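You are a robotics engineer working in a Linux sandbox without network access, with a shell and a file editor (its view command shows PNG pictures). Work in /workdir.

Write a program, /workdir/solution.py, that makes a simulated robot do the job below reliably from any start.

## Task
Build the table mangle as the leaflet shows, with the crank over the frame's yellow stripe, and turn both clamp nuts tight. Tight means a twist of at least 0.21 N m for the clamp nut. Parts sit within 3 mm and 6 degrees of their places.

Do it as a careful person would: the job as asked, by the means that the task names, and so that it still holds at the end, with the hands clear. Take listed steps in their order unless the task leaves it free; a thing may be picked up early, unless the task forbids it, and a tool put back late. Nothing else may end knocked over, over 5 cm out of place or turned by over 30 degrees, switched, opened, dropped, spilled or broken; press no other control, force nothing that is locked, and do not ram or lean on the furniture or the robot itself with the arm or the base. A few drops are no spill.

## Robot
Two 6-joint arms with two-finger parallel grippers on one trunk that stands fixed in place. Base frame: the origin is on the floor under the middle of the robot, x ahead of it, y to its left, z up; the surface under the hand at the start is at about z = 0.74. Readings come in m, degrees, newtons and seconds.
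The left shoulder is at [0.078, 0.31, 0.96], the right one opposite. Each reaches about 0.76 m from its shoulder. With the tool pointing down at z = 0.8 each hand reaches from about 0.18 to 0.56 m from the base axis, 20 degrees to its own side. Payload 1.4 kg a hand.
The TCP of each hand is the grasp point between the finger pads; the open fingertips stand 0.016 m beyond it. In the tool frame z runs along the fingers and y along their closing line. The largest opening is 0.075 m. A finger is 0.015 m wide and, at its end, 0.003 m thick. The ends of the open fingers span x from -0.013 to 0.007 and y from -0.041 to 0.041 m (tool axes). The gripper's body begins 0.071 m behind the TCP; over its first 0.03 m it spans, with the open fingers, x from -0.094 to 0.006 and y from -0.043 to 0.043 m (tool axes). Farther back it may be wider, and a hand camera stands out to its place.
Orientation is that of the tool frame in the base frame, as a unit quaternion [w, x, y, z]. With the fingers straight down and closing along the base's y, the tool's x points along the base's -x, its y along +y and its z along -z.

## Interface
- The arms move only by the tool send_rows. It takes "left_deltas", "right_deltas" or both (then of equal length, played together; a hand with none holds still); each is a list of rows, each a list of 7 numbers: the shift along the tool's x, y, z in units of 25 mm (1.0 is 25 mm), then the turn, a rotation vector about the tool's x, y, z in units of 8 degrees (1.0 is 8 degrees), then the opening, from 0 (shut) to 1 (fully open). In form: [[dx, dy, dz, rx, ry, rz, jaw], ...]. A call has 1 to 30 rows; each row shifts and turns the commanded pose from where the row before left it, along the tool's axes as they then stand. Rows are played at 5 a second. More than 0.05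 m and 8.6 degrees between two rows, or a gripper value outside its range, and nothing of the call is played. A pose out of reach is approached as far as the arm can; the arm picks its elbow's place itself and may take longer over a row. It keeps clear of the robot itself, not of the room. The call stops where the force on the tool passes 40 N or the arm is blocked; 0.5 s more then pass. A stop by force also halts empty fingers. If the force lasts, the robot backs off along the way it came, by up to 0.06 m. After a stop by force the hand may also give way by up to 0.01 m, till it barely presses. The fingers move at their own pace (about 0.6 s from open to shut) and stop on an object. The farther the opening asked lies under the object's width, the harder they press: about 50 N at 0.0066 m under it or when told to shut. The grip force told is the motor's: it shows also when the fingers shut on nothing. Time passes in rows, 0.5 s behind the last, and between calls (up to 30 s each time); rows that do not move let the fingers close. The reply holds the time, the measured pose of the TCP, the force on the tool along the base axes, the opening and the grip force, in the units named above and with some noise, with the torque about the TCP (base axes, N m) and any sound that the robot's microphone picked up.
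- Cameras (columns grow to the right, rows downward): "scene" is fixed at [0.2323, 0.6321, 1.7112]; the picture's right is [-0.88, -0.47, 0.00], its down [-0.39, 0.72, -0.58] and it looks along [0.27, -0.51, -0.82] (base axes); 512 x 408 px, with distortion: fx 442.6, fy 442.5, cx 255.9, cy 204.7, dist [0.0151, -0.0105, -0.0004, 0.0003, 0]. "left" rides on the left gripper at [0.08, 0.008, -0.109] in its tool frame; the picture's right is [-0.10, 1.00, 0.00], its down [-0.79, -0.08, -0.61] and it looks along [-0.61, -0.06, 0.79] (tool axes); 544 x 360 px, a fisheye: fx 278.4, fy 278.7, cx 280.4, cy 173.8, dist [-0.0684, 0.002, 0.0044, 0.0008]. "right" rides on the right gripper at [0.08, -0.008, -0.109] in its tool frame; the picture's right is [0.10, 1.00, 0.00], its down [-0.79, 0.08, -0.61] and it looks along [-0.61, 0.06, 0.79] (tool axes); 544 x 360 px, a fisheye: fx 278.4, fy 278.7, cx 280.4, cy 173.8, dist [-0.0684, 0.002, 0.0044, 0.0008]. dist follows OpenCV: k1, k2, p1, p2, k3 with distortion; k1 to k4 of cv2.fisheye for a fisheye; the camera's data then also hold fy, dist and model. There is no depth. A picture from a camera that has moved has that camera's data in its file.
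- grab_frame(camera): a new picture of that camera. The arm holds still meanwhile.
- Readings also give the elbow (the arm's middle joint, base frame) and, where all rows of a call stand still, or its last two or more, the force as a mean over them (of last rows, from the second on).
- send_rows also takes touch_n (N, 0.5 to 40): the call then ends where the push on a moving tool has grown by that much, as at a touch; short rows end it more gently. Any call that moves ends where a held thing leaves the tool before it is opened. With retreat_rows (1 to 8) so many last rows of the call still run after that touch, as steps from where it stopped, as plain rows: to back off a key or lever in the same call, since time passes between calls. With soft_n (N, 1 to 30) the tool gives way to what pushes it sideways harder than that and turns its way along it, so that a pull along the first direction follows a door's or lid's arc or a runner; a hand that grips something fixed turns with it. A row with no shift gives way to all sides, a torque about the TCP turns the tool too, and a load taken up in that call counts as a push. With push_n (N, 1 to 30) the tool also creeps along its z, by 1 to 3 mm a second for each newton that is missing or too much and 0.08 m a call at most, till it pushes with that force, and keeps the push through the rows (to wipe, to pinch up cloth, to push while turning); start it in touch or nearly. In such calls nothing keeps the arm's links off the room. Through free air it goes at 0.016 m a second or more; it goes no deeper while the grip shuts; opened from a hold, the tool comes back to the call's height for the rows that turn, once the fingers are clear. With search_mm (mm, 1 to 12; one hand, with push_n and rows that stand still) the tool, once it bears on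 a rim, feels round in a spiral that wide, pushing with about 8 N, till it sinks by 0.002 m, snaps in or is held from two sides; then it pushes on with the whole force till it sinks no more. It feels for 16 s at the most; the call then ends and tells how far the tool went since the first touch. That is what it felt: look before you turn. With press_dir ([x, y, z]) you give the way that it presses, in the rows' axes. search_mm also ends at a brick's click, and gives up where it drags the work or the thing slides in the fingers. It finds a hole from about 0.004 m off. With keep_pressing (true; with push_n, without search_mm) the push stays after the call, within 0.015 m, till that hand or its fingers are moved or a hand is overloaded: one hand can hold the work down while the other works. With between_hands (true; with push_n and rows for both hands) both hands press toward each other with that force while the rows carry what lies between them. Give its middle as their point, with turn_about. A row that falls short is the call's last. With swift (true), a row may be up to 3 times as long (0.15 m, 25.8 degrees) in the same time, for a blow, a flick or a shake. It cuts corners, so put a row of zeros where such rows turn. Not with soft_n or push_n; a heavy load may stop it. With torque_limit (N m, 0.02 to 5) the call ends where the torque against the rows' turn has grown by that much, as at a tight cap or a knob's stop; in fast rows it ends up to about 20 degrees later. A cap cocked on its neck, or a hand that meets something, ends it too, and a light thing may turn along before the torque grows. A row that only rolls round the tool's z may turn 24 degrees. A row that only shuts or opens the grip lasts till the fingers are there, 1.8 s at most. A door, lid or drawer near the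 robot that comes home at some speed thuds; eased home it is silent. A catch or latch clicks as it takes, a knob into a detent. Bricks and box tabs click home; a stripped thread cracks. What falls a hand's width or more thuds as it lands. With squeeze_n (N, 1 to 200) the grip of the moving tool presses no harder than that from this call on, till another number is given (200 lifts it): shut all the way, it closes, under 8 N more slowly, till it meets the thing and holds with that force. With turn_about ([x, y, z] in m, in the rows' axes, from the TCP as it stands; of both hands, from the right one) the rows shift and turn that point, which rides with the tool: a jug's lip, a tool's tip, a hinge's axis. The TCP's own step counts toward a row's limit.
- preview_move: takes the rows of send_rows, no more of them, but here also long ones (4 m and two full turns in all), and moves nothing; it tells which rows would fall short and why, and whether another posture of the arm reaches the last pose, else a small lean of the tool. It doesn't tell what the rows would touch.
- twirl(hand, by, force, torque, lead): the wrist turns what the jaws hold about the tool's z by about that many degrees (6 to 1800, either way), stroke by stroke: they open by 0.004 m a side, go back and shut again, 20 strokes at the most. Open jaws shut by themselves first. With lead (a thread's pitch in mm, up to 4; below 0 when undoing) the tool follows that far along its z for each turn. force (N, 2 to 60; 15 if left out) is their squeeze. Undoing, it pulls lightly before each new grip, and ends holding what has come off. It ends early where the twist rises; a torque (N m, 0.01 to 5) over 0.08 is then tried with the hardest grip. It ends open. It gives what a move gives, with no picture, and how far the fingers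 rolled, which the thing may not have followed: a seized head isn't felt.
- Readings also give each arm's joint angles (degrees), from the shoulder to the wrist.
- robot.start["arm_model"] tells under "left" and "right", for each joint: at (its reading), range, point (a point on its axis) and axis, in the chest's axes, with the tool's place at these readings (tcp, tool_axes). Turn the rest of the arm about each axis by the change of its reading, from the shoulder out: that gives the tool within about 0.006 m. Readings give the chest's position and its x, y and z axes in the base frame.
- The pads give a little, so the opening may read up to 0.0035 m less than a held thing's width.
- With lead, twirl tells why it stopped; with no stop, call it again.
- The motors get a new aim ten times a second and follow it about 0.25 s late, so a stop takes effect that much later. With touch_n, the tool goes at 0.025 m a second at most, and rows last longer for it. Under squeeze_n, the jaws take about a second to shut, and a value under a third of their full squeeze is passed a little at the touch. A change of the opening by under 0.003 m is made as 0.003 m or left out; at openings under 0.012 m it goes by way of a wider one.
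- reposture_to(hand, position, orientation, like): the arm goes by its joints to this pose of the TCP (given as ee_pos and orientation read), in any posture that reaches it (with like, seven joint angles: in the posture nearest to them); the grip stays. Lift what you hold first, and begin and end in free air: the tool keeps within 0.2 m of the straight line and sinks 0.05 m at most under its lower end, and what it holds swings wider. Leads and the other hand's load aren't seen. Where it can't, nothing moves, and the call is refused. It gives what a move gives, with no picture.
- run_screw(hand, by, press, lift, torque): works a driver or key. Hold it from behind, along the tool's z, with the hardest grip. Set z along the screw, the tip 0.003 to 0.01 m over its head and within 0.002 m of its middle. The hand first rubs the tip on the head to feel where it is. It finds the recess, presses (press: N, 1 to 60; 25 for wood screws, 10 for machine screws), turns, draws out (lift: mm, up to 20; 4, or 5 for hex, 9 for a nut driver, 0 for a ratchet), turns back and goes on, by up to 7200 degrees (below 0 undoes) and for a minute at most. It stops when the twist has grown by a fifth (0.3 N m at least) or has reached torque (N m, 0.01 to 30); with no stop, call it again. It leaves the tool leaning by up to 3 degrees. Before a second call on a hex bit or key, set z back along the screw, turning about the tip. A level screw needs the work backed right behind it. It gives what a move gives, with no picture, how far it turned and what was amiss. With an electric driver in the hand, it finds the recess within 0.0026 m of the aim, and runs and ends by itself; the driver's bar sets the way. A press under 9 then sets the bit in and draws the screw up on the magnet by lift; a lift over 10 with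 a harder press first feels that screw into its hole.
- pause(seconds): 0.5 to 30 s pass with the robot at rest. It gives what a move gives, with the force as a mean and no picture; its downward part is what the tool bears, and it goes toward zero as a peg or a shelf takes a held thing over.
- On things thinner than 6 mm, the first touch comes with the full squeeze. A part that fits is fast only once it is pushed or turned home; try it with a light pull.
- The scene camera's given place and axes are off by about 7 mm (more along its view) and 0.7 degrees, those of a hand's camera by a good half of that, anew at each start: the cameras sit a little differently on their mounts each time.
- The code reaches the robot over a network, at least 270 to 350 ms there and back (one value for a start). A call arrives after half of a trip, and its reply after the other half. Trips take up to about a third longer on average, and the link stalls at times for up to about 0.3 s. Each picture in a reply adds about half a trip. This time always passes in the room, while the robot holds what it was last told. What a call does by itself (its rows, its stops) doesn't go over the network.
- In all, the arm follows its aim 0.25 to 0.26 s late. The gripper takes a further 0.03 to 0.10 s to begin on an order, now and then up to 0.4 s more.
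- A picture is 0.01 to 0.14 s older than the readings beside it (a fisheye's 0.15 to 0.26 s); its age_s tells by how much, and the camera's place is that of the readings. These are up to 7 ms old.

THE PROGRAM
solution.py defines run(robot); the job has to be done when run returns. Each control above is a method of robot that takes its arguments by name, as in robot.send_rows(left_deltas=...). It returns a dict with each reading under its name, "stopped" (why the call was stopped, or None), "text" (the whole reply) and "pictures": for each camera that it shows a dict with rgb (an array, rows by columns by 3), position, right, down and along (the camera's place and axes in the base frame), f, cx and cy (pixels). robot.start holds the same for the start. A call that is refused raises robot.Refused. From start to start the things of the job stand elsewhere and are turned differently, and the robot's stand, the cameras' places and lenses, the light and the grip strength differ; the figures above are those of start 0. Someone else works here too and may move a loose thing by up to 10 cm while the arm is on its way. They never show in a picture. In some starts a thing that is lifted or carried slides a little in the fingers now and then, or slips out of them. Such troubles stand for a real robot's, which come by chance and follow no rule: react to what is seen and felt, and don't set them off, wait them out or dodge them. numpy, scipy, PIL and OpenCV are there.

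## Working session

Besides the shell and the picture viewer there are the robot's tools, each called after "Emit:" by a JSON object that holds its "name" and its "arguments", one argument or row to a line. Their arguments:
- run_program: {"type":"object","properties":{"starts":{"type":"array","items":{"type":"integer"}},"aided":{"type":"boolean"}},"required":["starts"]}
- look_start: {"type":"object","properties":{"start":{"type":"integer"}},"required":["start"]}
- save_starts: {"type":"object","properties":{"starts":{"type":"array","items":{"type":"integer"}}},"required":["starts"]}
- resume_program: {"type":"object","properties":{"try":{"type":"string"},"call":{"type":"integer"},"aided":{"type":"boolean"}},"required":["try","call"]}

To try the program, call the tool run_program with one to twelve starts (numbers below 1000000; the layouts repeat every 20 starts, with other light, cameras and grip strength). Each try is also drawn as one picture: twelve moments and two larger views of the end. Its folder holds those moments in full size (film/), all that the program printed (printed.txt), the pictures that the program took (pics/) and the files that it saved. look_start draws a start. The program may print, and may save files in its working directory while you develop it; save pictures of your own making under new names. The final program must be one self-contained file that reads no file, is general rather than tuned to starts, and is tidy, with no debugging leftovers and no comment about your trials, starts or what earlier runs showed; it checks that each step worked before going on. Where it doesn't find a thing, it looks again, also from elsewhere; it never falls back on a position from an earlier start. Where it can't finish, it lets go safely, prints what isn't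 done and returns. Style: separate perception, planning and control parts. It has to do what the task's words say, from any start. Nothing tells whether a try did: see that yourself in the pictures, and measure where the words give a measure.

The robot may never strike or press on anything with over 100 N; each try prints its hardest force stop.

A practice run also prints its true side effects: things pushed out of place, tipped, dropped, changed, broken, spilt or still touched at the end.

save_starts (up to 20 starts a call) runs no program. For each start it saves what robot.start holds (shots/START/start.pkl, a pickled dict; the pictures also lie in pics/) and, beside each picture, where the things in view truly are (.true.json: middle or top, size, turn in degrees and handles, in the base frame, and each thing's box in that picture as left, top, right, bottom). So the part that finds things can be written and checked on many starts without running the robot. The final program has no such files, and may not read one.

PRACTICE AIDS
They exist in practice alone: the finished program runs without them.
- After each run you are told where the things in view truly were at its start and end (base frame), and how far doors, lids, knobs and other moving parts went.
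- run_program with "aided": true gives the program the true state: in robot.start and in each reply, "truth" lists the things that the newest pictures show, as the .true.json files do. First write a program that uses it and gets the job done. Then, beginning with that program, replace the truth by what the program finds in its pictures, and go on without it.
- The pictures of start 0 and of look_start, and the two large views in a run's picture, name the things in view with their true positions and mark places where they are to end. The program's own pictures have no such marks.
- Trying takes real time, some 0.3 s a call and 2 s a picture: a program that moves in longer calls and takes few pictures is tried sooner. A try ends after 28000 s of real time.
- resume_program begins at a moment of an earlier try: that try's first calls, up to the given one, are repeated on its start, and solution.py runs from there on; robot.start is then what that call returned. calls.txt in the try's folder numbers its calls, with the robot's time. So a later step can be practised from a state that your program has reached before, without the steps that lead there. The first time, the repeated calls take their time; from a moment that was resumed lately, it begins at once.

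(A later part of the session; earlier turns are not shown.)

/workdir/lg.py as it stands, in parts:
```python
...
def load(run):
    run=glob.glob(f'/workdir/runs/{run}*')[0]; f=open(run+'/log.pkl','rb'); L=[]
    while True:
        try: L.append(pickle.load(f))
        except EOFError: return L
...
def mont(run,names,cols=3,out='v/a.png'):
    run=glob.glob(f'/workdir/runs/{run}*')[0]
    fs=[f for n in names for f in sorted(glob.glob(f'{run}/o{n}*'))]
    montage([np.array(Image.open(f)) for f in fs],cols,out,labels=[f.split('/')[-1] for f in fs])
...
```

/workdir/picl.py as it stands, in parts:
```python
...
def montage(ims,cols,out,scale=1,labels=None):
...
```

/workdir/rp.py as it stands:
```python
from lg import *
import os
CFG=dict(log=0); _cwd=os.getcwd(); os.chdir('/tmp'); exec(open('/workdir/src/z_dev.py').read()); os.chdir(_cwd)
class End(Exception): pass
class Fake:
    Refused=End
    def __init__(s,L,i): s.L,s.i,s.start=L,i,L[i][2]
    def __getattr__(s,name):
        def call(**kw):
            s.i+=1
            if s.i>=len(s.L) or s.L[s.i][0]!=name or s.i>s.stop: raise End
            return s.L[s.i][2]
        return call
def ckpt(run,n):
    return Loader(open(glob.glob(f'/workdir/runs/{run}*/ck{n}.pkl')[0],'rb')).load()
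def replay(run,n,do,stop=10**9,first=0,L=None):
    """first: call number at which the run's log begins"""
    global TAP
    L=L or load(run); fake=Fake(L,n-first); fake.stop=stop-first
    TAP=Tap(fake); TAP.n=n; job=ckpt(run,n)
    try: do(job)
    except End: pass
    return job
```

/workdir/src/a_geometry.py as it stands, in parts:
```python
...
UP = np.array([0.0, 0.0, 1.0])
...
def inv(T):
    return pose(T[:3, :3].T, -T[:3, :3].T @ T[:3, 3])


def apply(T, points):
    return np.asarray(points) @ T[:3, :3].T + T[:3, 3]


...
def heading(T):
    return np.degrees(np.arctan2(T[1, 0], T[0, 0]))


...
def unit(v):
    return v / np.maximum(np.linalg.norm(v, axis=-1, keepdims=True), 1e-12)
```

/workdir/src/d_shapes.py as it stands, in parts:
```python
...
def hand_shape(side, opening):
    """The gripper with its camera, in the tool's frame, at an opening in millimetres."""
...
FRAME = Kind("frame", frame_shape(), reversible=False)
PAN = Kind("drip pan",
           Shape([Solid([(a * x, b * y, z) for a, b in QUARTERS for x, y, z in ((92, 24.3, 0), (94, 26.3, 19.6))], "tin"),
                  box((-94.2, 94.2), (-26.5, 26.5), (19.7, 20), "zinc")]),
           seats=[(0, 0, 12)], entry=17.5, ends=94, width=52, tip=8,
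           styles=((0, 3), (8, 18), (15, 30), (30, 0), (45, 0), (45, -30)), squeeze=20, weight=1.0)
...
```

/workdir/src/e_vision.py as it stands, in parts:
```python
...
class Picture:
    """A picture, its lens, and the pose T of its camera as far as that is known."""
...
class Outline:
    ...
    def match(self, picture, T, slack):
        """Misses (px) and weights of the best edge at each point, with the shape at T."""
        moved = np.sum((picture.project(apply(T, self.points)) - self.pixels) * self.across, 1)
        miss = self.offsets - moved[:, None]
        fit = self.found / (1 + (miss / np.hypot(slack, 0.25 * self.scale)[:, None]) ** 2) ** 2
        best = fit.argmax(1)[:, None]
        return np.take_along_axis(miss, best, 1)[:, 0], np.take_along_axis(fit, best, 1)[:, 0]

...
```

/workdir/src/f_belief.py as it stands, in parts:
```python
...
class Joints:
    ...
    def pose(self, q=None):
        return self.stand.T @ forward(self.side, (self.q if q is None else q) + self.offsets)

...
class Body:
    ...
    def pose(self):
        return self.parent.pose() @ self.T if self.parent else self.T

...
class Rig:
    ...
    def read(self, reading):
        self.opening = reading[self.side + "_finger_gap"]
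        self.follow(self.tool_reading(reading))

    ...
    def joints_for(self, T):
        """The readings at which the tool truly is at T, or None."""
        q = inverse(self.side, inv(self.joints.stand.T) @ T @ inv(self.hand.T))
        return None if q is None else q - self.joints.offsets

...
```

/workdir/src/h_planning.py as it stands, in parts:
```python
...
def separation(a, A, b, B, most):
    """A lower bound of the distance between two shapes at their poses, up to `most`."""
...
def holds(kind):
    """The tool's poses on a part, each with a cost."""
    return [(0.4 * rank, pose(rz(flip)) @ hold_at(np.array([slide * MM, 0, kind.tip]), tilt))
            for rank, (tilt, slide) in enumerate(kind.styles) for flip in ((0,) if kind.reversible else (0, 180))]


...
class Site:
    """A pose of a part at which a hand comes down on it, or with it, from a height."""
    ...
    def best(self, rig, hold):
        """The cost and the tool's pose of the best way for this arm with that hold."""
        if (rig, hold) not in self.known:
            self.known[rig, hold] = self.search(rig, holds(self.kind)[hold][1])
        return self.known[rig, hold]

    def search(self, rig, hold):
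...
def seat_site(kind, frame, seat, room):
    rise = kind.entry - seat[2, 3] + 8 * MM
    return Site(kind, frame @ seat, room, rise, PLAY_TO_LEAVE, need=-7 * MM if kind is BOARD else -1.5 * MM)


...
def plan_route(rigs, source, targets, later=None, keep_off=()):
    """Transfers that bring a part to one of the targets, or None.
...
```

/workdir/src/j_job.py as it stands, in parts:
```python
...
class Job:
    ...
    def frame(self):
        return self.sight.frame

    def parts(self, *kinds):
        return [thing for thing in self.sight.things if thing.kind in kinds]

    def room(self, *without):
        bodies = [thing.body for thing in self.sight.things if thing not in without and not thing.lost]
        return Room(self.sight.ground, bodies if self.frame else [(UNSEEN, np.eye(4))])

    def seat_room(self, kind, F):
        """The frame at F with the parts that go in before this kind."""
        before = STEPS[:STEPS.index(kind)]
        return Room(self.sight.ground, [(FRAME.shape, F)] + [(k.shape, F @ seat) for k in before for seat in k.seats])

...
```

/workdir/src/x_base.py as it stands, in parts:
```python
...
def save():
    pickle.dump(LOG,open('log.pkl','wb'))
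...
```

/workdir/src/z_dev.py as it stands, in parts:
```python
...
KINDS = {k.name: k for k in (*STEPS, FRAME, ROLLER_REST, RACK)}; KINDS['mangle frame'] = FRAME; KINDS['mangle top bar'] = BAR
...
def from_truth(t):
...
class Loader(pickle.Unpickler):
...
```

View /workdir/v/a.png

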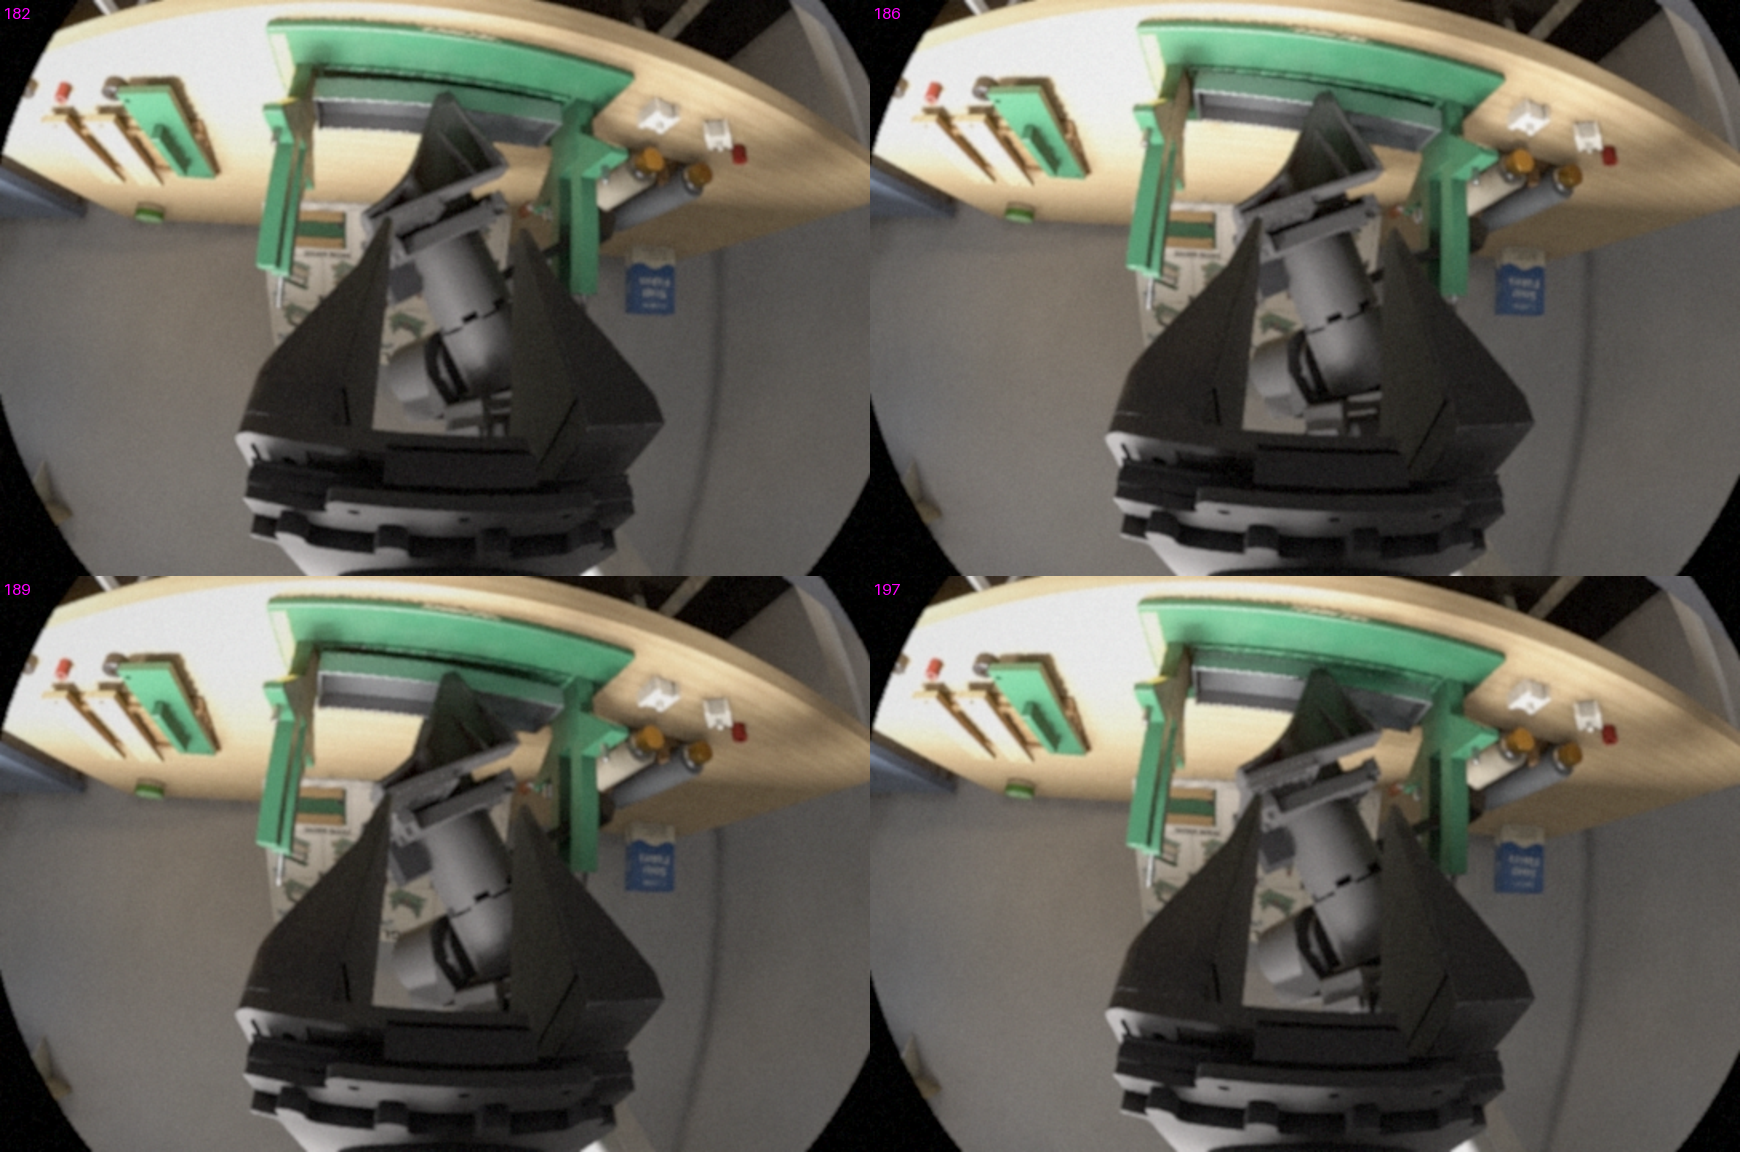

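```bash
cd /workdir; cat > t12.py <<'E'
exec(open('rp.py').read())
import re
for s in (0,1,2,3,4,6,7,8,9,10):
    run=f'032_start{s}'; txt=open(f'runs/{run}/dev.txt').read()
    n=int(re.search(r'\[(\d+) \d+s\] ===== fit_part drip pan',txt).group(1))
    job=Loader(open(f'runs/{run}/ck{n}.pkl','rb')).load(); part=job.parts(PAN)[0]; kind=PAN; F=job.frame.pose()
    seat=seat_site(kind,F,part.seat,job.seat_room(kind,F)); src=Site(kind,part.pose(),job.room(part))
    r=plan_route(job.arms,src,[seat]); t=r[-1]
    print(s,'F',F[:2,3].round(3),round(heading(F)),'pan',part.pose()[:2,3].round(2),round(heading(part.pose())),len(r),t.rig.side,'cost %.1f'%t.cost,'tilt %.0f'%np.degrees(np.arccos(-t.leave[2,2])),'q',t.rig.joints_for(t.leave).round(0))
    print('   ',[[f"{seat.best(a,k)[0]:.1f}/{src.best(a,k)[0]:.1f}" for k in range(len(holds(PAN)))] for a in job.arms])
for k,(c,H) in enumerate(holds(PAN)):
    for fl in (0,):
        T=PAN.seats[0]@H
        print(PAN.styles[k],[round(separation(s,T,FRAME.shape,np.eye(4),.03)*1e3,1) for s in hand_shape('left',57)])
E
python t12.py
```

```text
0 F [0.4 0. ] -89 pan [0.6 0.5] 22 1 left cost 3.8 tilt 30 q [-31.  41.  97.  24. -25. -57.]
    [['0.8/inf', '1.1/inf', '1.1/inf', '2.1/0.5', 'inf/0.1', 'inf/0.1'], ['inf/inf', '3.1/inf', '1.5/inf', '2.1/inf', 'inf/inf', 'inf/inf']]
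1 F [0.5 0. ] -89 pan [0.6 0.5] 170 2 left cost 3.6 tilt 30 q [-27.  50.  82.  36. -29. -58.]
    [['2.4/inf', '1.7/inf', '1.4/inf', '2.2/inf', 'inf/0.3', 'inf/0.2'], ['inf/inf', 'inf/inf', '3.9/inf', '2.1/inf', 'inf/inf', 'inf/inf']]
2 F [ 0.4 -0. ] -92 pan [0.6 0.4] 7 1 left cost 3.5 tilt 30 q [-34.  50.  82.  35. -25. -58.]
    [['9.9/inf', '2.1/inf', '1.5/inf', '2.2/0.1', 'inf/0.1', 'inf/0.1'], ['0.8/inf', '1.1/inf', '1.1/inf', '2.1/inf', 'inf/inf', 'inf/inf']]
3 F [0.4 0. ] -89 pan [0.6 0.4] -175 1 left cost 3.5 tilt 30 q [-33.  42.  96.  23. -26. -52.]
    [['0.8/inf', '1.1/inf', '1.1/inf', '2.1/0.3', 'inf/0.1', 'inf/0.1'], ['inf/inf', '2.2/inf', '1.4/inf', '2.1/inf', 'inf/inf', 'inf/inf']]
4 F [ 0.4 -0. ] -91 pan [0.4 0.4] -4 1 left cost 2.3 tilt 0 q [-44.  68.  44.  69.  -0. -50.]
    [['2.0/0.3', '1.5/0.9', '1.3/0.5', '2.1/0.4', 'inf/1.1', 'inf/2.3'], ['1.0/inf', '1.2/inf', '1.2/inf', '2.1/inf', 'inf/inf', 'inf/inf']]
6 F [0.4 0.1] -90 pan [0.6 0.5] -16 1 left cost 3.7 tilt 30 q [-27.  42.  96.  30. -26. -61.]
    [['0.8/inf', '1.2/inf', '1.2/inf', '2.2/0.4', 'inf/0.2', 'inf/0.2'], ['inf/inf', 'inf/inf', 'inf/inf', '2.1/inf', 'inf/inf', 'inf/inf']]
7 F [ 0.4 -0. ] -91 pan [0.5 0.4] -19 1 left cost 2.5 tilt 15 q [-42.  62.  56.  55. -12. -46.]
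    [['9.2/0.8', '2.0/0.5', '1.4/0.3', '2.6/0.2', 'inf/0.3', 'inf/0.3'], ['0.8/inf', '1.1/inf', '1.1/inf', '2.1/inf', 'inf/inf', 'inf/inf']]
8 F [0.4 0. ] 91 pan [0.5 0.4] 170 1 left cost 3.5 tilt 30 q [-34.  46.  88.  31. -23. -50.]
    [['2.2/inf', '1.5/inf', '1.3/4.1', '2.1/0.2', 'inf/0.1', 'inf/0.2'], ['1.3/inf', '1.3/inf', '1.2/inf', '2.1/inf', 'inf/inf', 'inf/inf']]
9 F [ 0.4 -0.1] -92 pan [0.5 0.4] -114 1 left cost 3.4 tilt 15 q [-46.  66.  48.  55. -13. -45.]
    [['inf/2.5', '8.3/1.0', '1.9/0.6', '2.1/0.4', 'inf/1.2', 'inf/inf'], ['0.7/inf', '1.1/inf', '1.1/inf', '2.1/inf', 'inf/inf', 'inf/inf']]
10 F [0.4 0. ] -90 pan [0.5 0.5] -69 1 left cost 2.3 tilt 0 q [-42.  60.  60.  58.  -1. -48.]
    [['0.8/1.4', '1.2/1.4', '1.1/1.5', '2.1/2.2', 'inf/7.1', 'inf/inf'], ['3.4/inf', '1.5/inf', '1.3/inf', '2.1/inf', 'inf/inf', 'inf/inf']]
(0, 3) [np.float64(3.5), np.float64(4.0)]
(8, 18) [np.float64(3.5), np.float64(2.5)]
(15, 30) [np.float64(3.4), np.float64(1.6)]
(30, 0) [np.float64(3.0), np.float64(-0.1)]
(45, 0) [np.float64(-11.5), np.float64(-0.1)]
(45, -30) [np.float64(-18.9), np.float64(-0.1)]
```

```bash
cd /workdir; cat > ex.sh <<'E'
#!/bin/bash
# ex.sh rundir "start pattern" nlines [occurrence] [width]
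grep -v "TEXT\|spot . frame True" runs/$1/dev.txt | awk -v p="$2" -v k=${4:-1} '$0~p{c++} c>=k' | sed -E 's/^\[([0-9]+) [0-9]+s\]/\1/; s/ +/ /g; s/\[ /[/g; s/ fr \[.*//; s/ \/ sc [^e]*err/ \/.. err/' | cut -c1-${5:-120} | head -$3
E
chmod +x ex.sh; ./ex.sh 032_start1 "fit_part crank" 34; echo; grep -n "SETBACK" runs/032_start{7,10}/dev.txt | cut -c1-130
```

```text
202 ===== fit_part crank roller
202 take left crank roller
206 spot l crank roller True sc 0.52 n 177 su 1.4 / sc 0.70 n 178 su 0.9 mo [1.7 1. -1. -0.6 -0.1 -0.1] 
208 jaws left 39.9 F 51.5
209 insert left
213 spot l crank roller True sc 0.36 n 234 su 0.4 / sc 0.36 n 236 su 0.1 
214 align 1 calls, miss [0.9 0.8 0.6] [0.8 0.8 0.6]
215 spot l crank roller True sc 0.34 n 234 su 0.6 / sc 0.33 n 225 su 0.4 
216 align 1 calls, miss [-1.7 0.7 -4.9] [-1.4 0.7 -4.1]
217 spot l crank roller True sc 0.35 n 235 su 0.2 / sc 0.34 n 236 su 0.1 
218 align 1 calls, miss [-0.5 -0.3 -1.8] [-0.4 -0.3 -1. ]
220 rub [-1. 5.3 -10.5] [-3. 5.1 -4.1]
221 slide_down False [0.4 -1.4 70.7] [0.3 -1.4 68.8]
223 spot l crank roller True sc 0.25 n 214 su 2.5 / sc 0.30 n 213 su 0.6 
224 align 1 calls, miss [0.9 -0.1 -0.8] [0.6 -0.1 -1.3]
225 spot l crank roller True sc 0.29 n 213 su 0.9 / sc 0.35 n 213 su 0.3 mo [-0.3 1.2 -0. 0.4 0.2 1. ] 
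227 rub [-0.4 5.6 -13.8] [-2.2 5.4 -6.8]
228 slide_down False [0. 2. 77.6] [-1.3 2. 78.1]
229 turn_to right crank roller
231 spot l crank roller True sc 0.14 n 211 su 1.7 / sc 0.44 n 128 su 1.2 mo [-0.3 -3. -0.3 -1.3 3.2 5.7] 
232 spot r crank roller True sc 0.57 n 195 su 3.1 mo [0.9 3.6 -0.5 2.1 0.1 1.8] 
234 align 2 calls, miss [0.4 -0.8 0.2] [0.1 -0.8 -0.2]
235 spot l crank roller True sc 0.39 n 132 su 0.5 
236 spot r crank roller True sc 0.52 n 211 su 1.7 / sc 0.56 n 208 su 1.3 
238 rub [-1.5 5.8 -12.4] [-2.7 5.6 -5.3]
239 slide_down False [-1. 0.5 92.1] [-0.9 0.4 86.8]
241 turn_to right crank roller
243 spot l crank roller False sc 0.14 n 146 su 1.2 
244 spot r crank roller True sc 0.47 n 224 su 5.4 mo [1.6 0.8 -0.3 -0.7 0.7 1.4] / sc 0.56 n 227 su 1.6 mo [0.7 -4.7 -0.
246 align 2 calls, miss [0.4 0.2 1.1] [-0.2 0.2 1.3]
247 spot l crank roller True sc 0.34 n 148 su 3.8 mo [-0.4 5.2 1. 2.4 0.5 -2.4] / sc 0.57 n 122 su 0.8 mo [-0.9 1.6 -0.3
248 spot r crank roller True sc 0.50 n 224 su 4.4 mo [1. 3.7 1.6 4. -1. 2. ] / sc 0.54 n 226 su 0.9 
250 rub [-1. -0.2 -13.1] [-3.8 -0.4 -8. ]
252 slide_down False [-2. -3.1 39.9] [-3.7 -3.2 38.8]

runs/032_start7/dev.txt:92:[132 365s] SETBACK the left arm was stopped: stopped in row 6 (left hand): the force on the tool passed
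runs/032_start7/dev.txt:118:[149 418s] SETBACK a drip pan slipped out
runs/032_start7/dev.txt:344:[304 897s] SETBACK a bearing block isn't where it was
runs/032_start7/dev.txt:504:[414 1281s] SETBACK a rubber spring doesn't go in
runs/032_start7/dev.txt:506:[414 1281s] SETBACK no place for a rubber spring
runs/032_start7/dev.txt:508:[414 1281s] SETBACK no place for a rubber spring
runs/032_start7/dev.txt:510:[414 1281s] SETBACK no place for a rubber spring
runs/032_start7/dev.txt:512:[414 1281s] SETBACK no place for a rubber spring
runs/032_start7/dev.txt:514:[414 1281s] SETBACK no place for a rubber spring
runs/032_start7/dev.txt:516:[414 1281s] SETBACK no place for a rubber spring
runs/032_start10/dev.txt:188:[263 823s] SETBACK a rubber spring doesn't go in
runs/032_start10/dev.txt:254:[343 1064s] SETBACK the right arm was stopped: stopped in row 1 (right hand): the held thing left the
runs/032_start10/dev.txt:325:[462 1446s] SETBACK a clamp nut doesn't go in
runs/032_start10/dev.txt:363:[517 1645s] SETBACK a clamp nut doesn't go in
runs/032_start10/dev.txt:400:[572 1845s] SETBACK a clamp nut doesn't go in
runs/032_start10/dev.txt:437:[627 2044s] SETBACK a clamp nut doesn't go in
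runs/032_start10/dev.txt:475:[682 2243s] SETBACK a clamp nut doesn't go in
```

```bash
cd /workdir; python -c "
from lg import *
L=load('032_start1'+'/'); " 2>/dev/null; sed -i "s#glob.glob(f'/workdir/runs/{run}\*')\[0\]#sorted(glob.glob(f'/workdir/runs/{run}*'))[0]#g" lg.py; sed -i "s#glob.glob(f'/workdir/runs/{run}\*/ck{n}.pkl')\[0\]#sorted(glob.glob(f'/workdir/runs/{run}*'))[0]+f'/ck{n}.pkl'#" rp.py; python -c "
from lg import *
mont('032_start1',['206_ro','213_ro','231_ro','232_ro','244_ro','248_ro'],3,'v/a.png')
im=Image.open('v/a.png'); im.thumbnail((1500,1000)); im.save('v/a.png')"; ./ex.sh 032_start7 "fit_part rubber" 60 1 110 | grep -v "spot . frame" | tail -42
```

```text
368 spot l rubber spring True sc 0.50 n 50 su 1.0 /.. err [4.4 -0.4 0.5]
369 align 1 calls, miss [0.1 0.3 -1.6] [0.1 0.3 -1.6]
370 spot l rubber spring True sc 0.45 n 25 su 0.3 /.. err [4.7 -0.6 2. ]
372 rub [1.7 0.6 -2.2] [1.7 0.6 -2.2]
374 rub [3.1 0.5 -1.1] [3.1 0.5 -1.1]
377 spot l rubber spring True sc 0.34 n 45 su 0.4 /.. err [3.9 -1.2 0.2]
378 align 1 calls, miss [-0.5 0.3 1.1] [-0.5 0.3 1.1]
379 spot l rubber spring True sc 0.41 n 23 su 0.4 /.. err [3.7 -0.2 1.5]
381 rub [0.9 1.3 -1.5] [0.9 1.3 -1.5]
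383 rub [2.4 1.9 -2. ] [2.4 1.9 -2. ]
386 spot l rubber spring True sc 0.38 n 25 su 0.2 /.. err [4.8 -0.7 -0.6]
389 align 3 calls, miss [0.3 -0.8 1.3] [0.3 -0.8 1.3]
390 spot l rubber spring True sc 0.50 n 13 su 0.7 /.. err [4.6 -2.1 0.5]
391 align 1 calls, miss [1.6 -0.1 1.3] [1.6 -0.1 1.3]
392 spot l rubber spring False sc 0.49 n 11 su 0.4 err [4.1 -1.4 1.4]
394 rub [-0.9 0.7 0.8] [-0.9 0.7 0.8]
396 rub [-0.9 1. -4. ] [-0.9 1. -4. ]
399 spot l rubber spring True sc 0.58 n 30 su 0.9 err [5.6 -1.2 -3.6]
401 align 2 calls, miss [-0.7 0.6 -0.2] [-0.7 0.6 -0.2]
402 spot l rubber spring True sc 0.65 n 14 su 0.4 err [5.5 -2.4 0.6]
403 align 1 calls, miss [0.8 -0.5 -0.1] [0.8 -0.5 -0.1]
404 spot l rubber spring False sc 0.61 n 11 su 0.5 err [5.3 -2.7 1.6]
406 rub [0.4 0.8 -3. ] [0.4 0.8 -3. ]
408 rub [0.5 2.4 -1.8] [0.5 2.4 -1.8]
410 home [1.3 1.1 2.8] [1.3 1.1 2.8]
411 spot l rubber spring False sc 0.00 n 0 su 0.0 err [5.7 -2.5 0.4]
411 offset [2.2 3.9] ends [-0.7 2.1 3.9] [-0.7 2.1 3.9]
414 SETBACK a rubber spring doesn't go in
414 put_aside left
414 SETBACK no place for a rubber spring
414 put_aside left
414 SETBACK no place for a rubber spring
414 put_aside left
414 SETBACK no place for a rubber spring
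414 put_aside left
414 SETBACK no place for a rubber spring
414 put_aside left
414 SETBACK no place for a rubber spring
414 put_aside left
414 SETBACK no place for a rubber spring
414 NOTE fitted 5 tight 0
414 end, cpu 43
```

View /workdir/v/a.png

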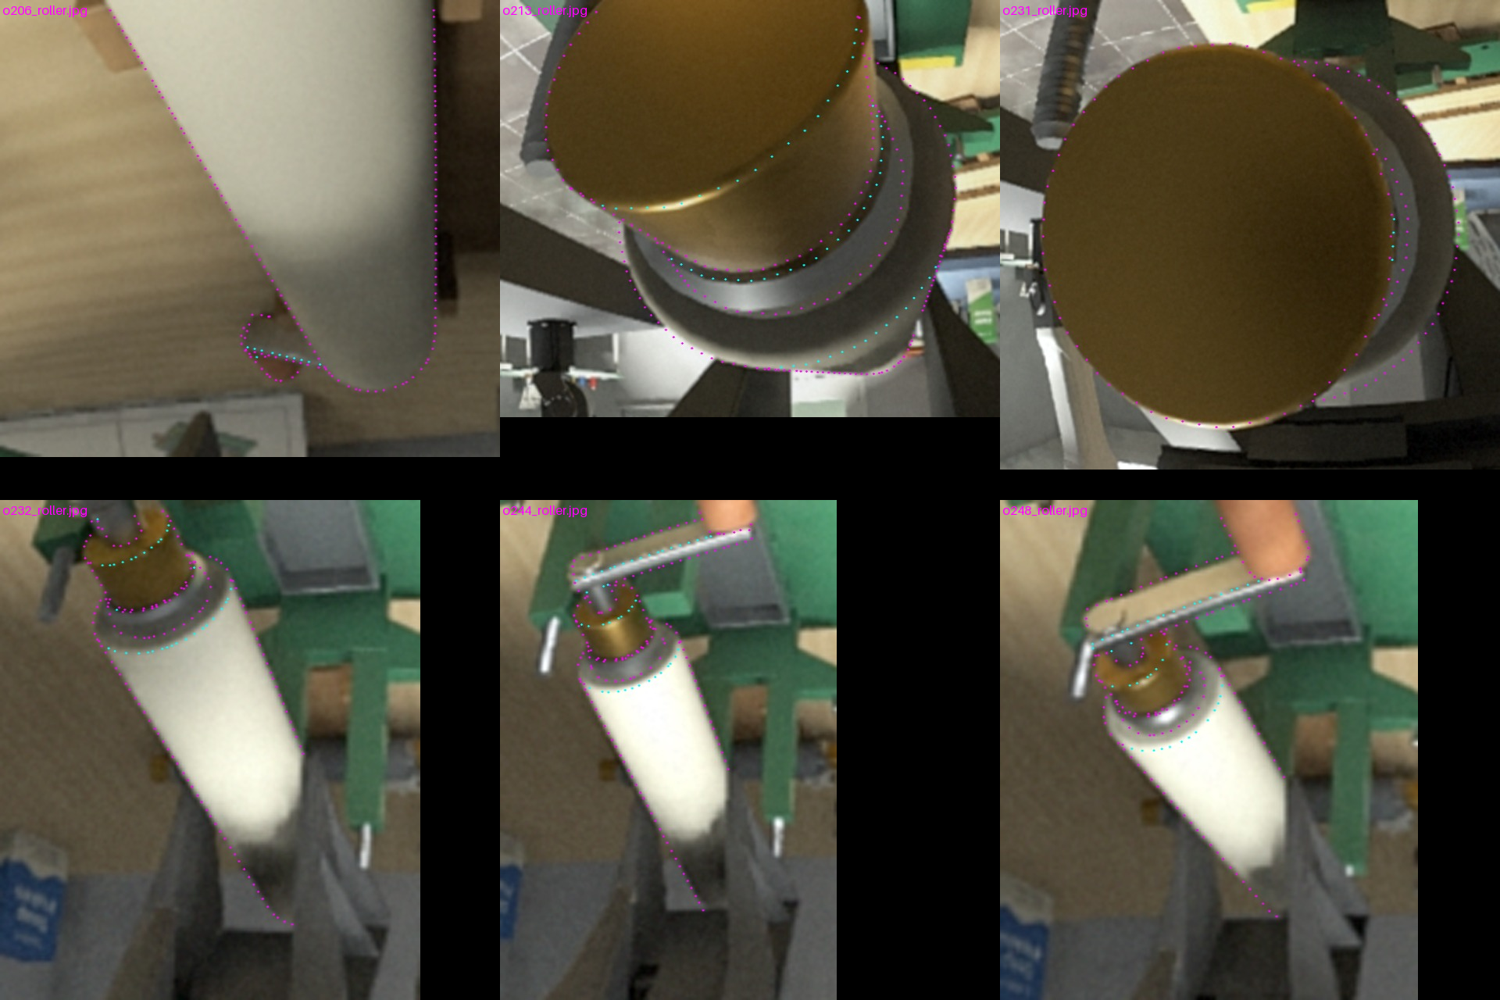

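```bash
cd /workdir; grep "^\[36[0-9]\|^\[41[01]" runs/032_start7/dev.txt | grep -v TEXT| cut -c1-170; ./ex.sh 032_start10 "fit_part clamp" 30 1 110 | grep -v "spot . frame" | tail -26;  python -c "
from lg import *
fs=[sorted(glob.glob('runs/032_start7/o%s*'%n))[0] for n in ('368_sp','370_sp','402_sp')]+sorted(glob.glob('runs/032_start10/o4[1-3]*nut*'))[:3]
montage([np.array(Image.open(f)) for f in fs],3,'v/a.png',labels=[f.split('/')[-1] for f in fs])
im=Image.open('v/a.png'); im.thumbnail((1400,900)); im.save('v/a.png')"
```

```text
[360 1062s]   align 1 calls, miss [ 0.6 -0.5  0.5] [ 0.6 -0.5  0.5]
[361 1062s]   spot l frame True sc 0.42 n 332 su 1.0 / sc 0.41 n 329 su 0.4 err [-0.5  0.4 -0.1] fr [-0.5  0.4 -0.1]
[361 1062s]   spot l rubber spring True sc 0.49 n 21 su 0.6 / sc 0.38 n 11 su 0.3 err [ 4.2 -0.1  2. ] fr [-0.5  0.4 -0.1]
[363 1073s]   rub [ 2.   0.7 -3.3] [ 2.   0.7 -3.3]
[365 1083s]   rub [ 2.9  1.2 -0.8] [ 2.9  1.2 -0.8]
[368 1093s]   spot l frame True sc 0.48 n 465 su 0.9 / sc 0.48 n 467 su 0.6 err [-0.4  0.5 -0.1] fr [-0.4  0.5 -0.1]
[368 1093s]   spot l rubber spring True sc 0.50 n 50 su 1.0 / sc 0.54 n 47 su 0.4 err [ 4.4 -0.4  0.5] fr [-0.4  0.5 -0.1]
[369 1100s]   align 1 calls, miss [ 0.1  0.3 -1.6] [ 0.1  0.3 -1.6]
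[410 1266s]   home [1.3 1.1 2.8] [1.3 1.1 2.8]
[411 1266s]   spot l frame True sc 0.44 n 321 su 3.1 mo [-1.3 -1.  -0.9 -0.   0.3  0.2] / sc 0.44 n 322 su 2.1 err [-0.2 -2.1 -0.2] fr [-0.2 -2.1 -0.2]
[411 1266s]   spot l rubber spring False sc 0.00 n 0 su 0.0 err [ 5.7 -2.5  0.4] fr [-0.2 -2.1 -0.2]
[411 1266s]   offset [2.2 3.9] ends [-0.7  2.1  3.9] [-0.7  2.1  3.9]
418 insert left
422 spot l clamp nut True sc 0.51 n 102 su 1.8 /.. err [2.1 -1.1 -1. ]
423 align 1 calls, miss [-0.4 -0.1 -0.3] [-0.4 -0.1 -0.3]
424 spot l clamp nut True sc 0.48 n 102 su 0.7 /.. err [2.3 -1. -1. ]
426 rub [-0.8 0.3 -1.4] [-0.8 0.3 -1.4]
428 rub [-1.4 0.6 -0.6] [-1.4 0.6 -0.6]
430 spot l clamp nut True sc 0.59 n 102 su 0.4 err [2.1 -1.7 -1.2]
431 align 1 calls, miss [-0.6 -0.1 -2.1] [-0.6 -0.1 -2.1]
432 spot l clamp nut True sc 0.54 n 102 su 0.5 /.. err [2.2 -1.4 -1.2]
434 rub [-1.5 0.9 -1.6] [-1.5 0.9 -1.6]
436 rub [-2.4 1.4 -0.5] [-2.4 1.4 -0.5]
438 spot l clamp nut True sc 0.58 n 102 su 0.4 err [2. -1.1 -1.1]
439 align 1 calls, miss [0.1 0.2 -1.4] [0.1 0.2 -1.4]
440 spot l clamp nut True sc 0.53 n 102 su 0.3 /.. err [2.4 -0.9 -1.5]
442 rub [-2.1 1.3 -1.5] [-2.1 1.3 -1.5]
444 rub [-3.8 1.7 -2.1] [-3.8 1.7 -2.1]
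446 spot l clamp nut True sc 0.37 n 100 su 2.3 /.. err [3.3 -1.3 -1.8]
447 align 1 calls, miss [1. -0.3 0.7] [1. -0.3 0.7]
448 spot l clamp nut True sc 0.50 n 103 su 0.4 /.. err [2.2 -1.1 -1.2]
450 rub [-0.9 1.6 -2. ] [-0.9 1.6 -2. ]
452 rub [-0.7 1.7 -0.7] [-0.7 1.7 -0.7]
454 spot l clamp nut True sc 0.50 n 103 su 0.3 /.. err [3. -0.8 -1.2]
456 align 2 calls, miss [0.7 -0.1 0.4] [0.7 -0.1 0.4]
457 spot l clamp nut True sc 0.55 n 102 su 0.3 err [3.1 -0.6 -1.6]
459 rub [-1.4 0.6 -1.7] [-1.4 0.6 -1.7]
461 rub [-2. 1.7 -1. ] [-2. 1.7 -1. ]
```

View /workdir/v/a.png

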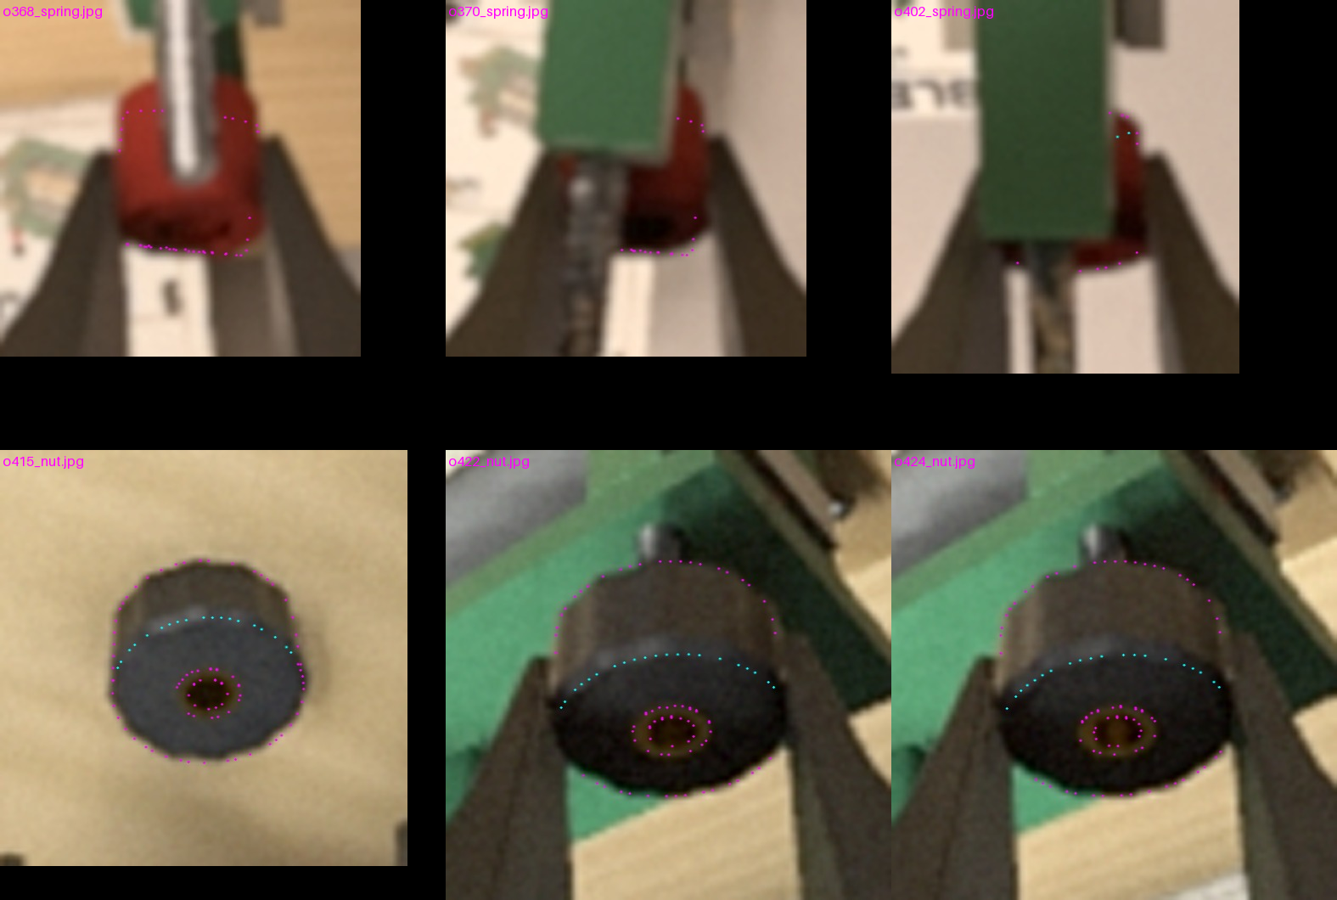

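```bash
cd /workdir; grep "^\[3[45][0-9]" runs/032_start7/dev.txt | grep -v "TEXT\|frame True" | cut -c1-190 | tail -14; cat > t12.py <<'E'
exec(open('rp.py').read())
def trace(run,a,b,name):
    L=load(run); tr=None
    for i in range(0,b):
        r=L[i][2]
        if r.get('truth') and i>=a:
            t=[t for t in r['truth'] if t['name']==name and t['centre'][2]>.85]; f=[t for t in r['truth'] if 'frame' in t['name']]
            if f and t:
                F=from_truth(f[0])[1]
                print(i,L[i][0][:4],[(apply(inv(F),x['centre'])*1e3,x['tilt']) for x in t],'F',F[:2,3]*1e3,f[0]['yaw'])
trace('032_start10',420,450,'clamp nut')
E
python t12.py; grep "^\[42[0-4]" runs/032_start10/dev.txt | grep "spot" | cut -c1-170
```

```text
[342 1006s]   home [ 3.1  0.4 -1. ] [ 3.1  0.3 -1.2]
[343 1006s]   spot l bearing block True sc 0.35 n 42 su 0.3 / sc 0.43 n 38 su 0.9 mo [-1.6 -1.3  0.9 -5.2  2.  -0.3] err [ 2.9  0.  -0.8] fr [-0.5  0.5 -0.1]
[343 1006s]   offset [ 3.2 -0. ] ends [-0.5  3.1 -0. ] [-0.5  3.1 -0.2]
[343 1006s] let_go left frame
[345 1010s]   jaws left 30.7 F 0.1
[347 1012s]   spot l bearing block True sc 0.45 n 52 su 0.7 err [ 3.6  0.8 -1.6] fr [-0.5  0.5 -0.1]
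[347 1012s] ===== fit_part rubber spring
[347 1012s] take left rubber spring
[350 1023s]   spot l rubber spring True sc 0.64 n 72 su 0.4 err [2.1 2.3 0.6] fr [-0.5  0.5 -0.1]
[353 1037s]   align 2 calls, miss [ 0.2 -0.5 -0.1]
[354 1040s]   jaws left 17.4 F 8.2
[355 1042s] insert left
[359 1055s]   spot l rubber spring True sc 0.35 n 49 su 0.4 / sc 0.45 n 42 su 3.2 mo [-1.3  0.7  1.9  4.6 22.1  0. ] err [ 4.2 -1.   0.5] fr [-0.5  0.4 -0.1]
420 send [(array([-112.,  -23.,  223.]), 1)] F [429.  15.] -90.0
421 send [(array([-113.,  -25.,  207.]), 1)] F [429.  15.] -90.0
422 grab [(array([-113.,  -25.,  207.]), 1)] F [429.  15.] -90.0
423 send [(array([-112.,  -24.,  204.]), 3)] F [429.  15.] -90.0
424 grab [(array([-112.,  -24.,  204.]), 3)] F [429.  15.] -90.0
425 send [(array([-111.,  -24.,  199.]), 4)] F [429.  15.] -90.0
426 send [(array([-112.,  -24.,  199.]), 3)] F [429.  15.] -90.0
427 send [(array([-112.,  -24.,  199.]), 4)] F [429.  15.] -90.0
428 send [(array([-112.,  -24.,  199.]), 4)] F [429.  15.] -90.0
429 send [(array([-113.,  -21.,  207.]), 1)] F [429.  15.] -90.0
430 grab [(array([-113.,  -21.,  207.]), 1)] F [429.  15.] -90.0
431 send [(array([-112.,  -24.,  202.]), 4)] F [429.  15.] -90.0
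432 grab [(array([-112.,  -24.,  202.]), 4)] F [429.  15.] -90.0
433 send [(array([-112.,  -25.,  199.]), 4)] F [429.  15.] -90.0
434 send [(array([-113.,  -25.,  199.]), 3)] F [429.  15.] -90.0
435 send [(array([-112.,  -25.,  199.]), 4)] F [429.  15.] -90.0
436 send [(array([-113.,  -25.,  199.]), 3)] F [429.  15.] -90.0
437 send [(array([-112.,  -22.,  207.]), 1)] F [429.  15.] -90.0
438 grab [(array([-112.,  -22.,  207.]), 1)] F [429.  15.] -90.0
439 send [(array([-112.,  -24.,  203.]), 4)] F [429.  15.] -90.0
440 grab [(array([-112.,  -24.,  203.]), 4)] F [429.  15.] -90.0
441 send [(array([-112.,  -24.,  199.]), 4)] F [429.  15.] -90.0
442 send [(array([-114.,  -25.,  199.]), 4)] F [429.  15.] -90.0
443 send [(array([-113.,  -25.,  199.]), 4)] F [429.  15.] -90.0
444 send [(array([-113.,  -26.,  199.]), 7)] F [429.  15.] -90.0
445 send [(array([-112.,  -27.,  212.]), 5)] F [429.  15.] -90.0
446 grab [(array([-112.,  -27.,  212.]), 5)] F [429.  15.] -90.0
447 send [(array([-112.,  -23.,  205.]), 5)] F [429.  15.] -90.0
448 grab [(array([-112.,  -23.,  205.]), 5)] F [429.  15.] -90.0
449 send [(array([-112.,  -25.,  199.]), 5)] F [429.  15.] -90.0
[422 1287s]   spot l clamp nut True sc 0.51 n 102 su 1.8 / sc 0.54 n 98 su 0.5 err [ 2.1 -1.1 -1. ] fr [ 0.5  0.5 -0.3]
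[424 1292s]   spot l clamp nut True sc 0.48 n 102 su 0.7 / sc 0.50 n 102 su 0.7 err [ 2.3 -1.  -1. ] fr [ 0.5  0.4 -0.3]
```

```bash
cd /workdir; cat > t13.py <<'E'
exec(open('rp.py').read())
import re,sys
pat=sys.argv[1] if len(sys.argv)>1 else '032'
rows=collections.defaultdict(list)
for d in sorted(glob.glob(f'runs/{pat}_*')):
    L=load(d[5:]+'') if not d.endswith('start1') else load(d[5:])
    state=None
    for line in open(d+'/dev.txt'):
        m=re.match(r'\[(\d+) \d+s\] +(.*)',line)
        if not m: continue
        n,t=int(m.group(1)),m.group(2)
        if t.startswith('insert'): state=t.split()[1][0]; first=True
        elif t.startswith(('let_go','rub','SETBACK')): state=None
        elif state and t.startswith('spot '+state) and 'frame' not in t and 'err' in t:
            name=t[7:].split(' True')[0].split(' False')[0]
            e,f=[np.array(x.split(),float) for x in re.search(r'err \[(.*?)\] fr \[(.*?)\]',t).groups()]
            pic=list(L[n][2]['pictures'].values())[0]; P=Picture(pic)
            tr=[x for x in L[n][2]['truth'] if KINDS.get(x['name']) is KINDS[name]]
            c=min((np.array(x['centre']) for x in tr),key=lambda c:np.linalg.norm(c-P.T[:3,3]))
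            v=unit(c-P.T[:3,3]); side=unit(np.cross(v,UP)); up=np.cross(side,v); r=e-f*[1,1,0]
            row=(d[14:],n,np.degrees(np.arccos(-v[2])),r@v,r@side,r@up)
            if first: rows[name].append(row); first=False
            else: rows[name][-1]=row
    del L
for k,r in rows.items():
    a=np.array([x[2:] for x in r]); print(k,len(a),'mean',a[:,1:].mean(0),'sd',a[:,1:].std(0)); 
    if k in('clamp nut','rubber spring','bearing block'): print('   ',' '.join(f'{x[0]}:{x[2]:.0f}/{x[3]:.1f}' for x in r))
E
python t13.py
```

```text
drip pan 15 mean [ 2.1 -5.5  0.5] sd [ 4.3 12.2  3.3]
pressure roller 7 mean [ 0.  -0.2 -0.4] sd [0.9 0.4 0.5]
bearing block 14 mean [1.5 0.2 0.6] sd [1.1 0.5 0.6]
    0:62/1.8 0:48/1.3 10:48/1.6 10:47/1.3 3:49/1.0 3:79/0.5 4:46/2.0 4:60/3.2 7:62/0.4 7:76/4.4 8:62/1.0 8:47/0.4 9:63/1.0 9:49/1.0
rubber spring 14 mean [1.4 0.2 0.4] sd [1.6 0.3 0.7]
    0:60/-0.3 0:49/1.3 10:74/5.1 10:50/1.9 10:46/0.6 3:77/0.4 3:48/-0.2 4:60/2.7 4:47/0.8 7:84/4.5 8:46/-0.5 8:60/0.6 9:61/1.2 9:48/1.6
feed board 8 mean [-1.3  0.8 -0.6] sd [1.5 1.2 0.8]
top bar 4 mean [-0.1  1.1  0.8] sd [2.1 1.  1.3]
clamp nut 16 mean [ 2.6 -0.1  0.3] sd [1.1 0.5 0.5]
    0:51/3.5 0:49/1.4 0:64/2.3 0:63/2.7 10:50/2.4 10:50/4.1 10:51/4.0 10:50/3.5 10:50/4.6 10:50/1.7 10:65/2.0 4:52/2.5 4:64/1.1 4:62/2.8 9:64/1.6 9:48/1.1
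```

```bash
cd /workdir; for s in 3 8; do grep -v "TEXT\|frame True" runs/032_start$s/dev.txt | awk '/fit_part feed/{c++} c>=1' | sed -E 's/^\[([0-9]+) [0-9]+s\]/\1/; s/ +/ /g; s/\[ /[/g; s/ fr \[.*//; s/ \/ sc [^e]*err/ \/.. err/' | cut -c1-130 | awk '/no way/{n++} n<2' | tail -24; echo; done;  ./ex.sh 032_start10 "fit_part feed" 18 2
```

```text
323 ===== fit_part feed board
323 take right feed board
326 spot r feed board True sc 0.79 n 163 su 3.3 mo [-0.1 -1.5 2.4 -0.3 -0.1 -0.1] err [-0.4 -0.8 -1.4]
328 jaws right 42.9 F 44.2
329 insert right
329 SETBACK no way for the right arm
329 put_aside right
329 set_down right
330 STOPPED stopped in row 4 (right hand): the held thing left the tool; the commanded pose is now the measured one
330 SETBACK the right arm was stopped: stopped in row 4 (right hand): the held thing left the tool; the commanded pose is now the 
332 jaws right 15.8 F 0.1
332 survey
349 NOTE refound feed board [-9.8 33.3 -44.2] [(23, 0.753), (0, 0.758)]
349 ===== fit_part feed board
349 take right feed board
351 spot r feed board True sc 0.64 n 163 su 2.1 err [-2.5 -1.5 -2. ]
354 align 2 calls, miss [-0.3 -0.9 -0.9]
355 jaws right 42.9 F 42.9
356 insert right

260 ===== fit_part feed board
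260 take right feed board
263 spot r feed board True sc 0.76 n 182 su 1.1 err [-0.5 1.1 0.4]
265 jaws right 43.0 F 44.8
266 insert right
266 SETBACK no way for the right arm
266 put_aside right
266 set_down right
268 spot r feed board True sc 0.58 n 176 su 0.8 err [-1.4 -1.1 1.1]
269 let_go right
271 jaws right 49.0 F 0.1
273 spot r feed board True sc 0.62 n 186 su 0.9 err [1.9 -1.3 0.6]
273 ===== fit_part feed board
273 take right feed board
275 spot r feed board True sc 0.69 n 179 su 1.4 err [1.9 -1.3 0.2]
277 jaws right 43.0 F 45.2
278 insert right

335 ===== fit_part feed board
335 take right feed board
338 spot r feed board True sc 0.74 n 186 su 2.3 err [1.6 -1.3 -0.4]
340 align 1 calls, miss [0.6 0. 1.8]
341 jaws right 42.9 F 40.4
342 insert right
343 STOPPED stopped in row 1 (right hand): the held thing left the tool; the commanded pose is now the measured one
343 SETBACK the right arm was stopped: stopped in row 1 (right hand): the held thing left the tool; the commanded pose i
345 jaws right 15.8 F 0.1
345 survey
368 NOTE refound feed board [-4.2 -1.7 -40.9] [(0, 0.826), (0, 0.758)]
368 ===== fit_part feed board
368 take right feed board
370 spot r feed board True sc 0.78 n 183 su 1.1 err [2. -1. 0.6]
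372 jaws right 42.9 F 41.2
373 insert right
377 spot r feed board True sc 0.64 n 177 su 0.6 err [2.1 0.1 0.1]
378 align 1 calls, miss [0.6 0.2 -2. ] [0.5 0.2 -2.3]
```

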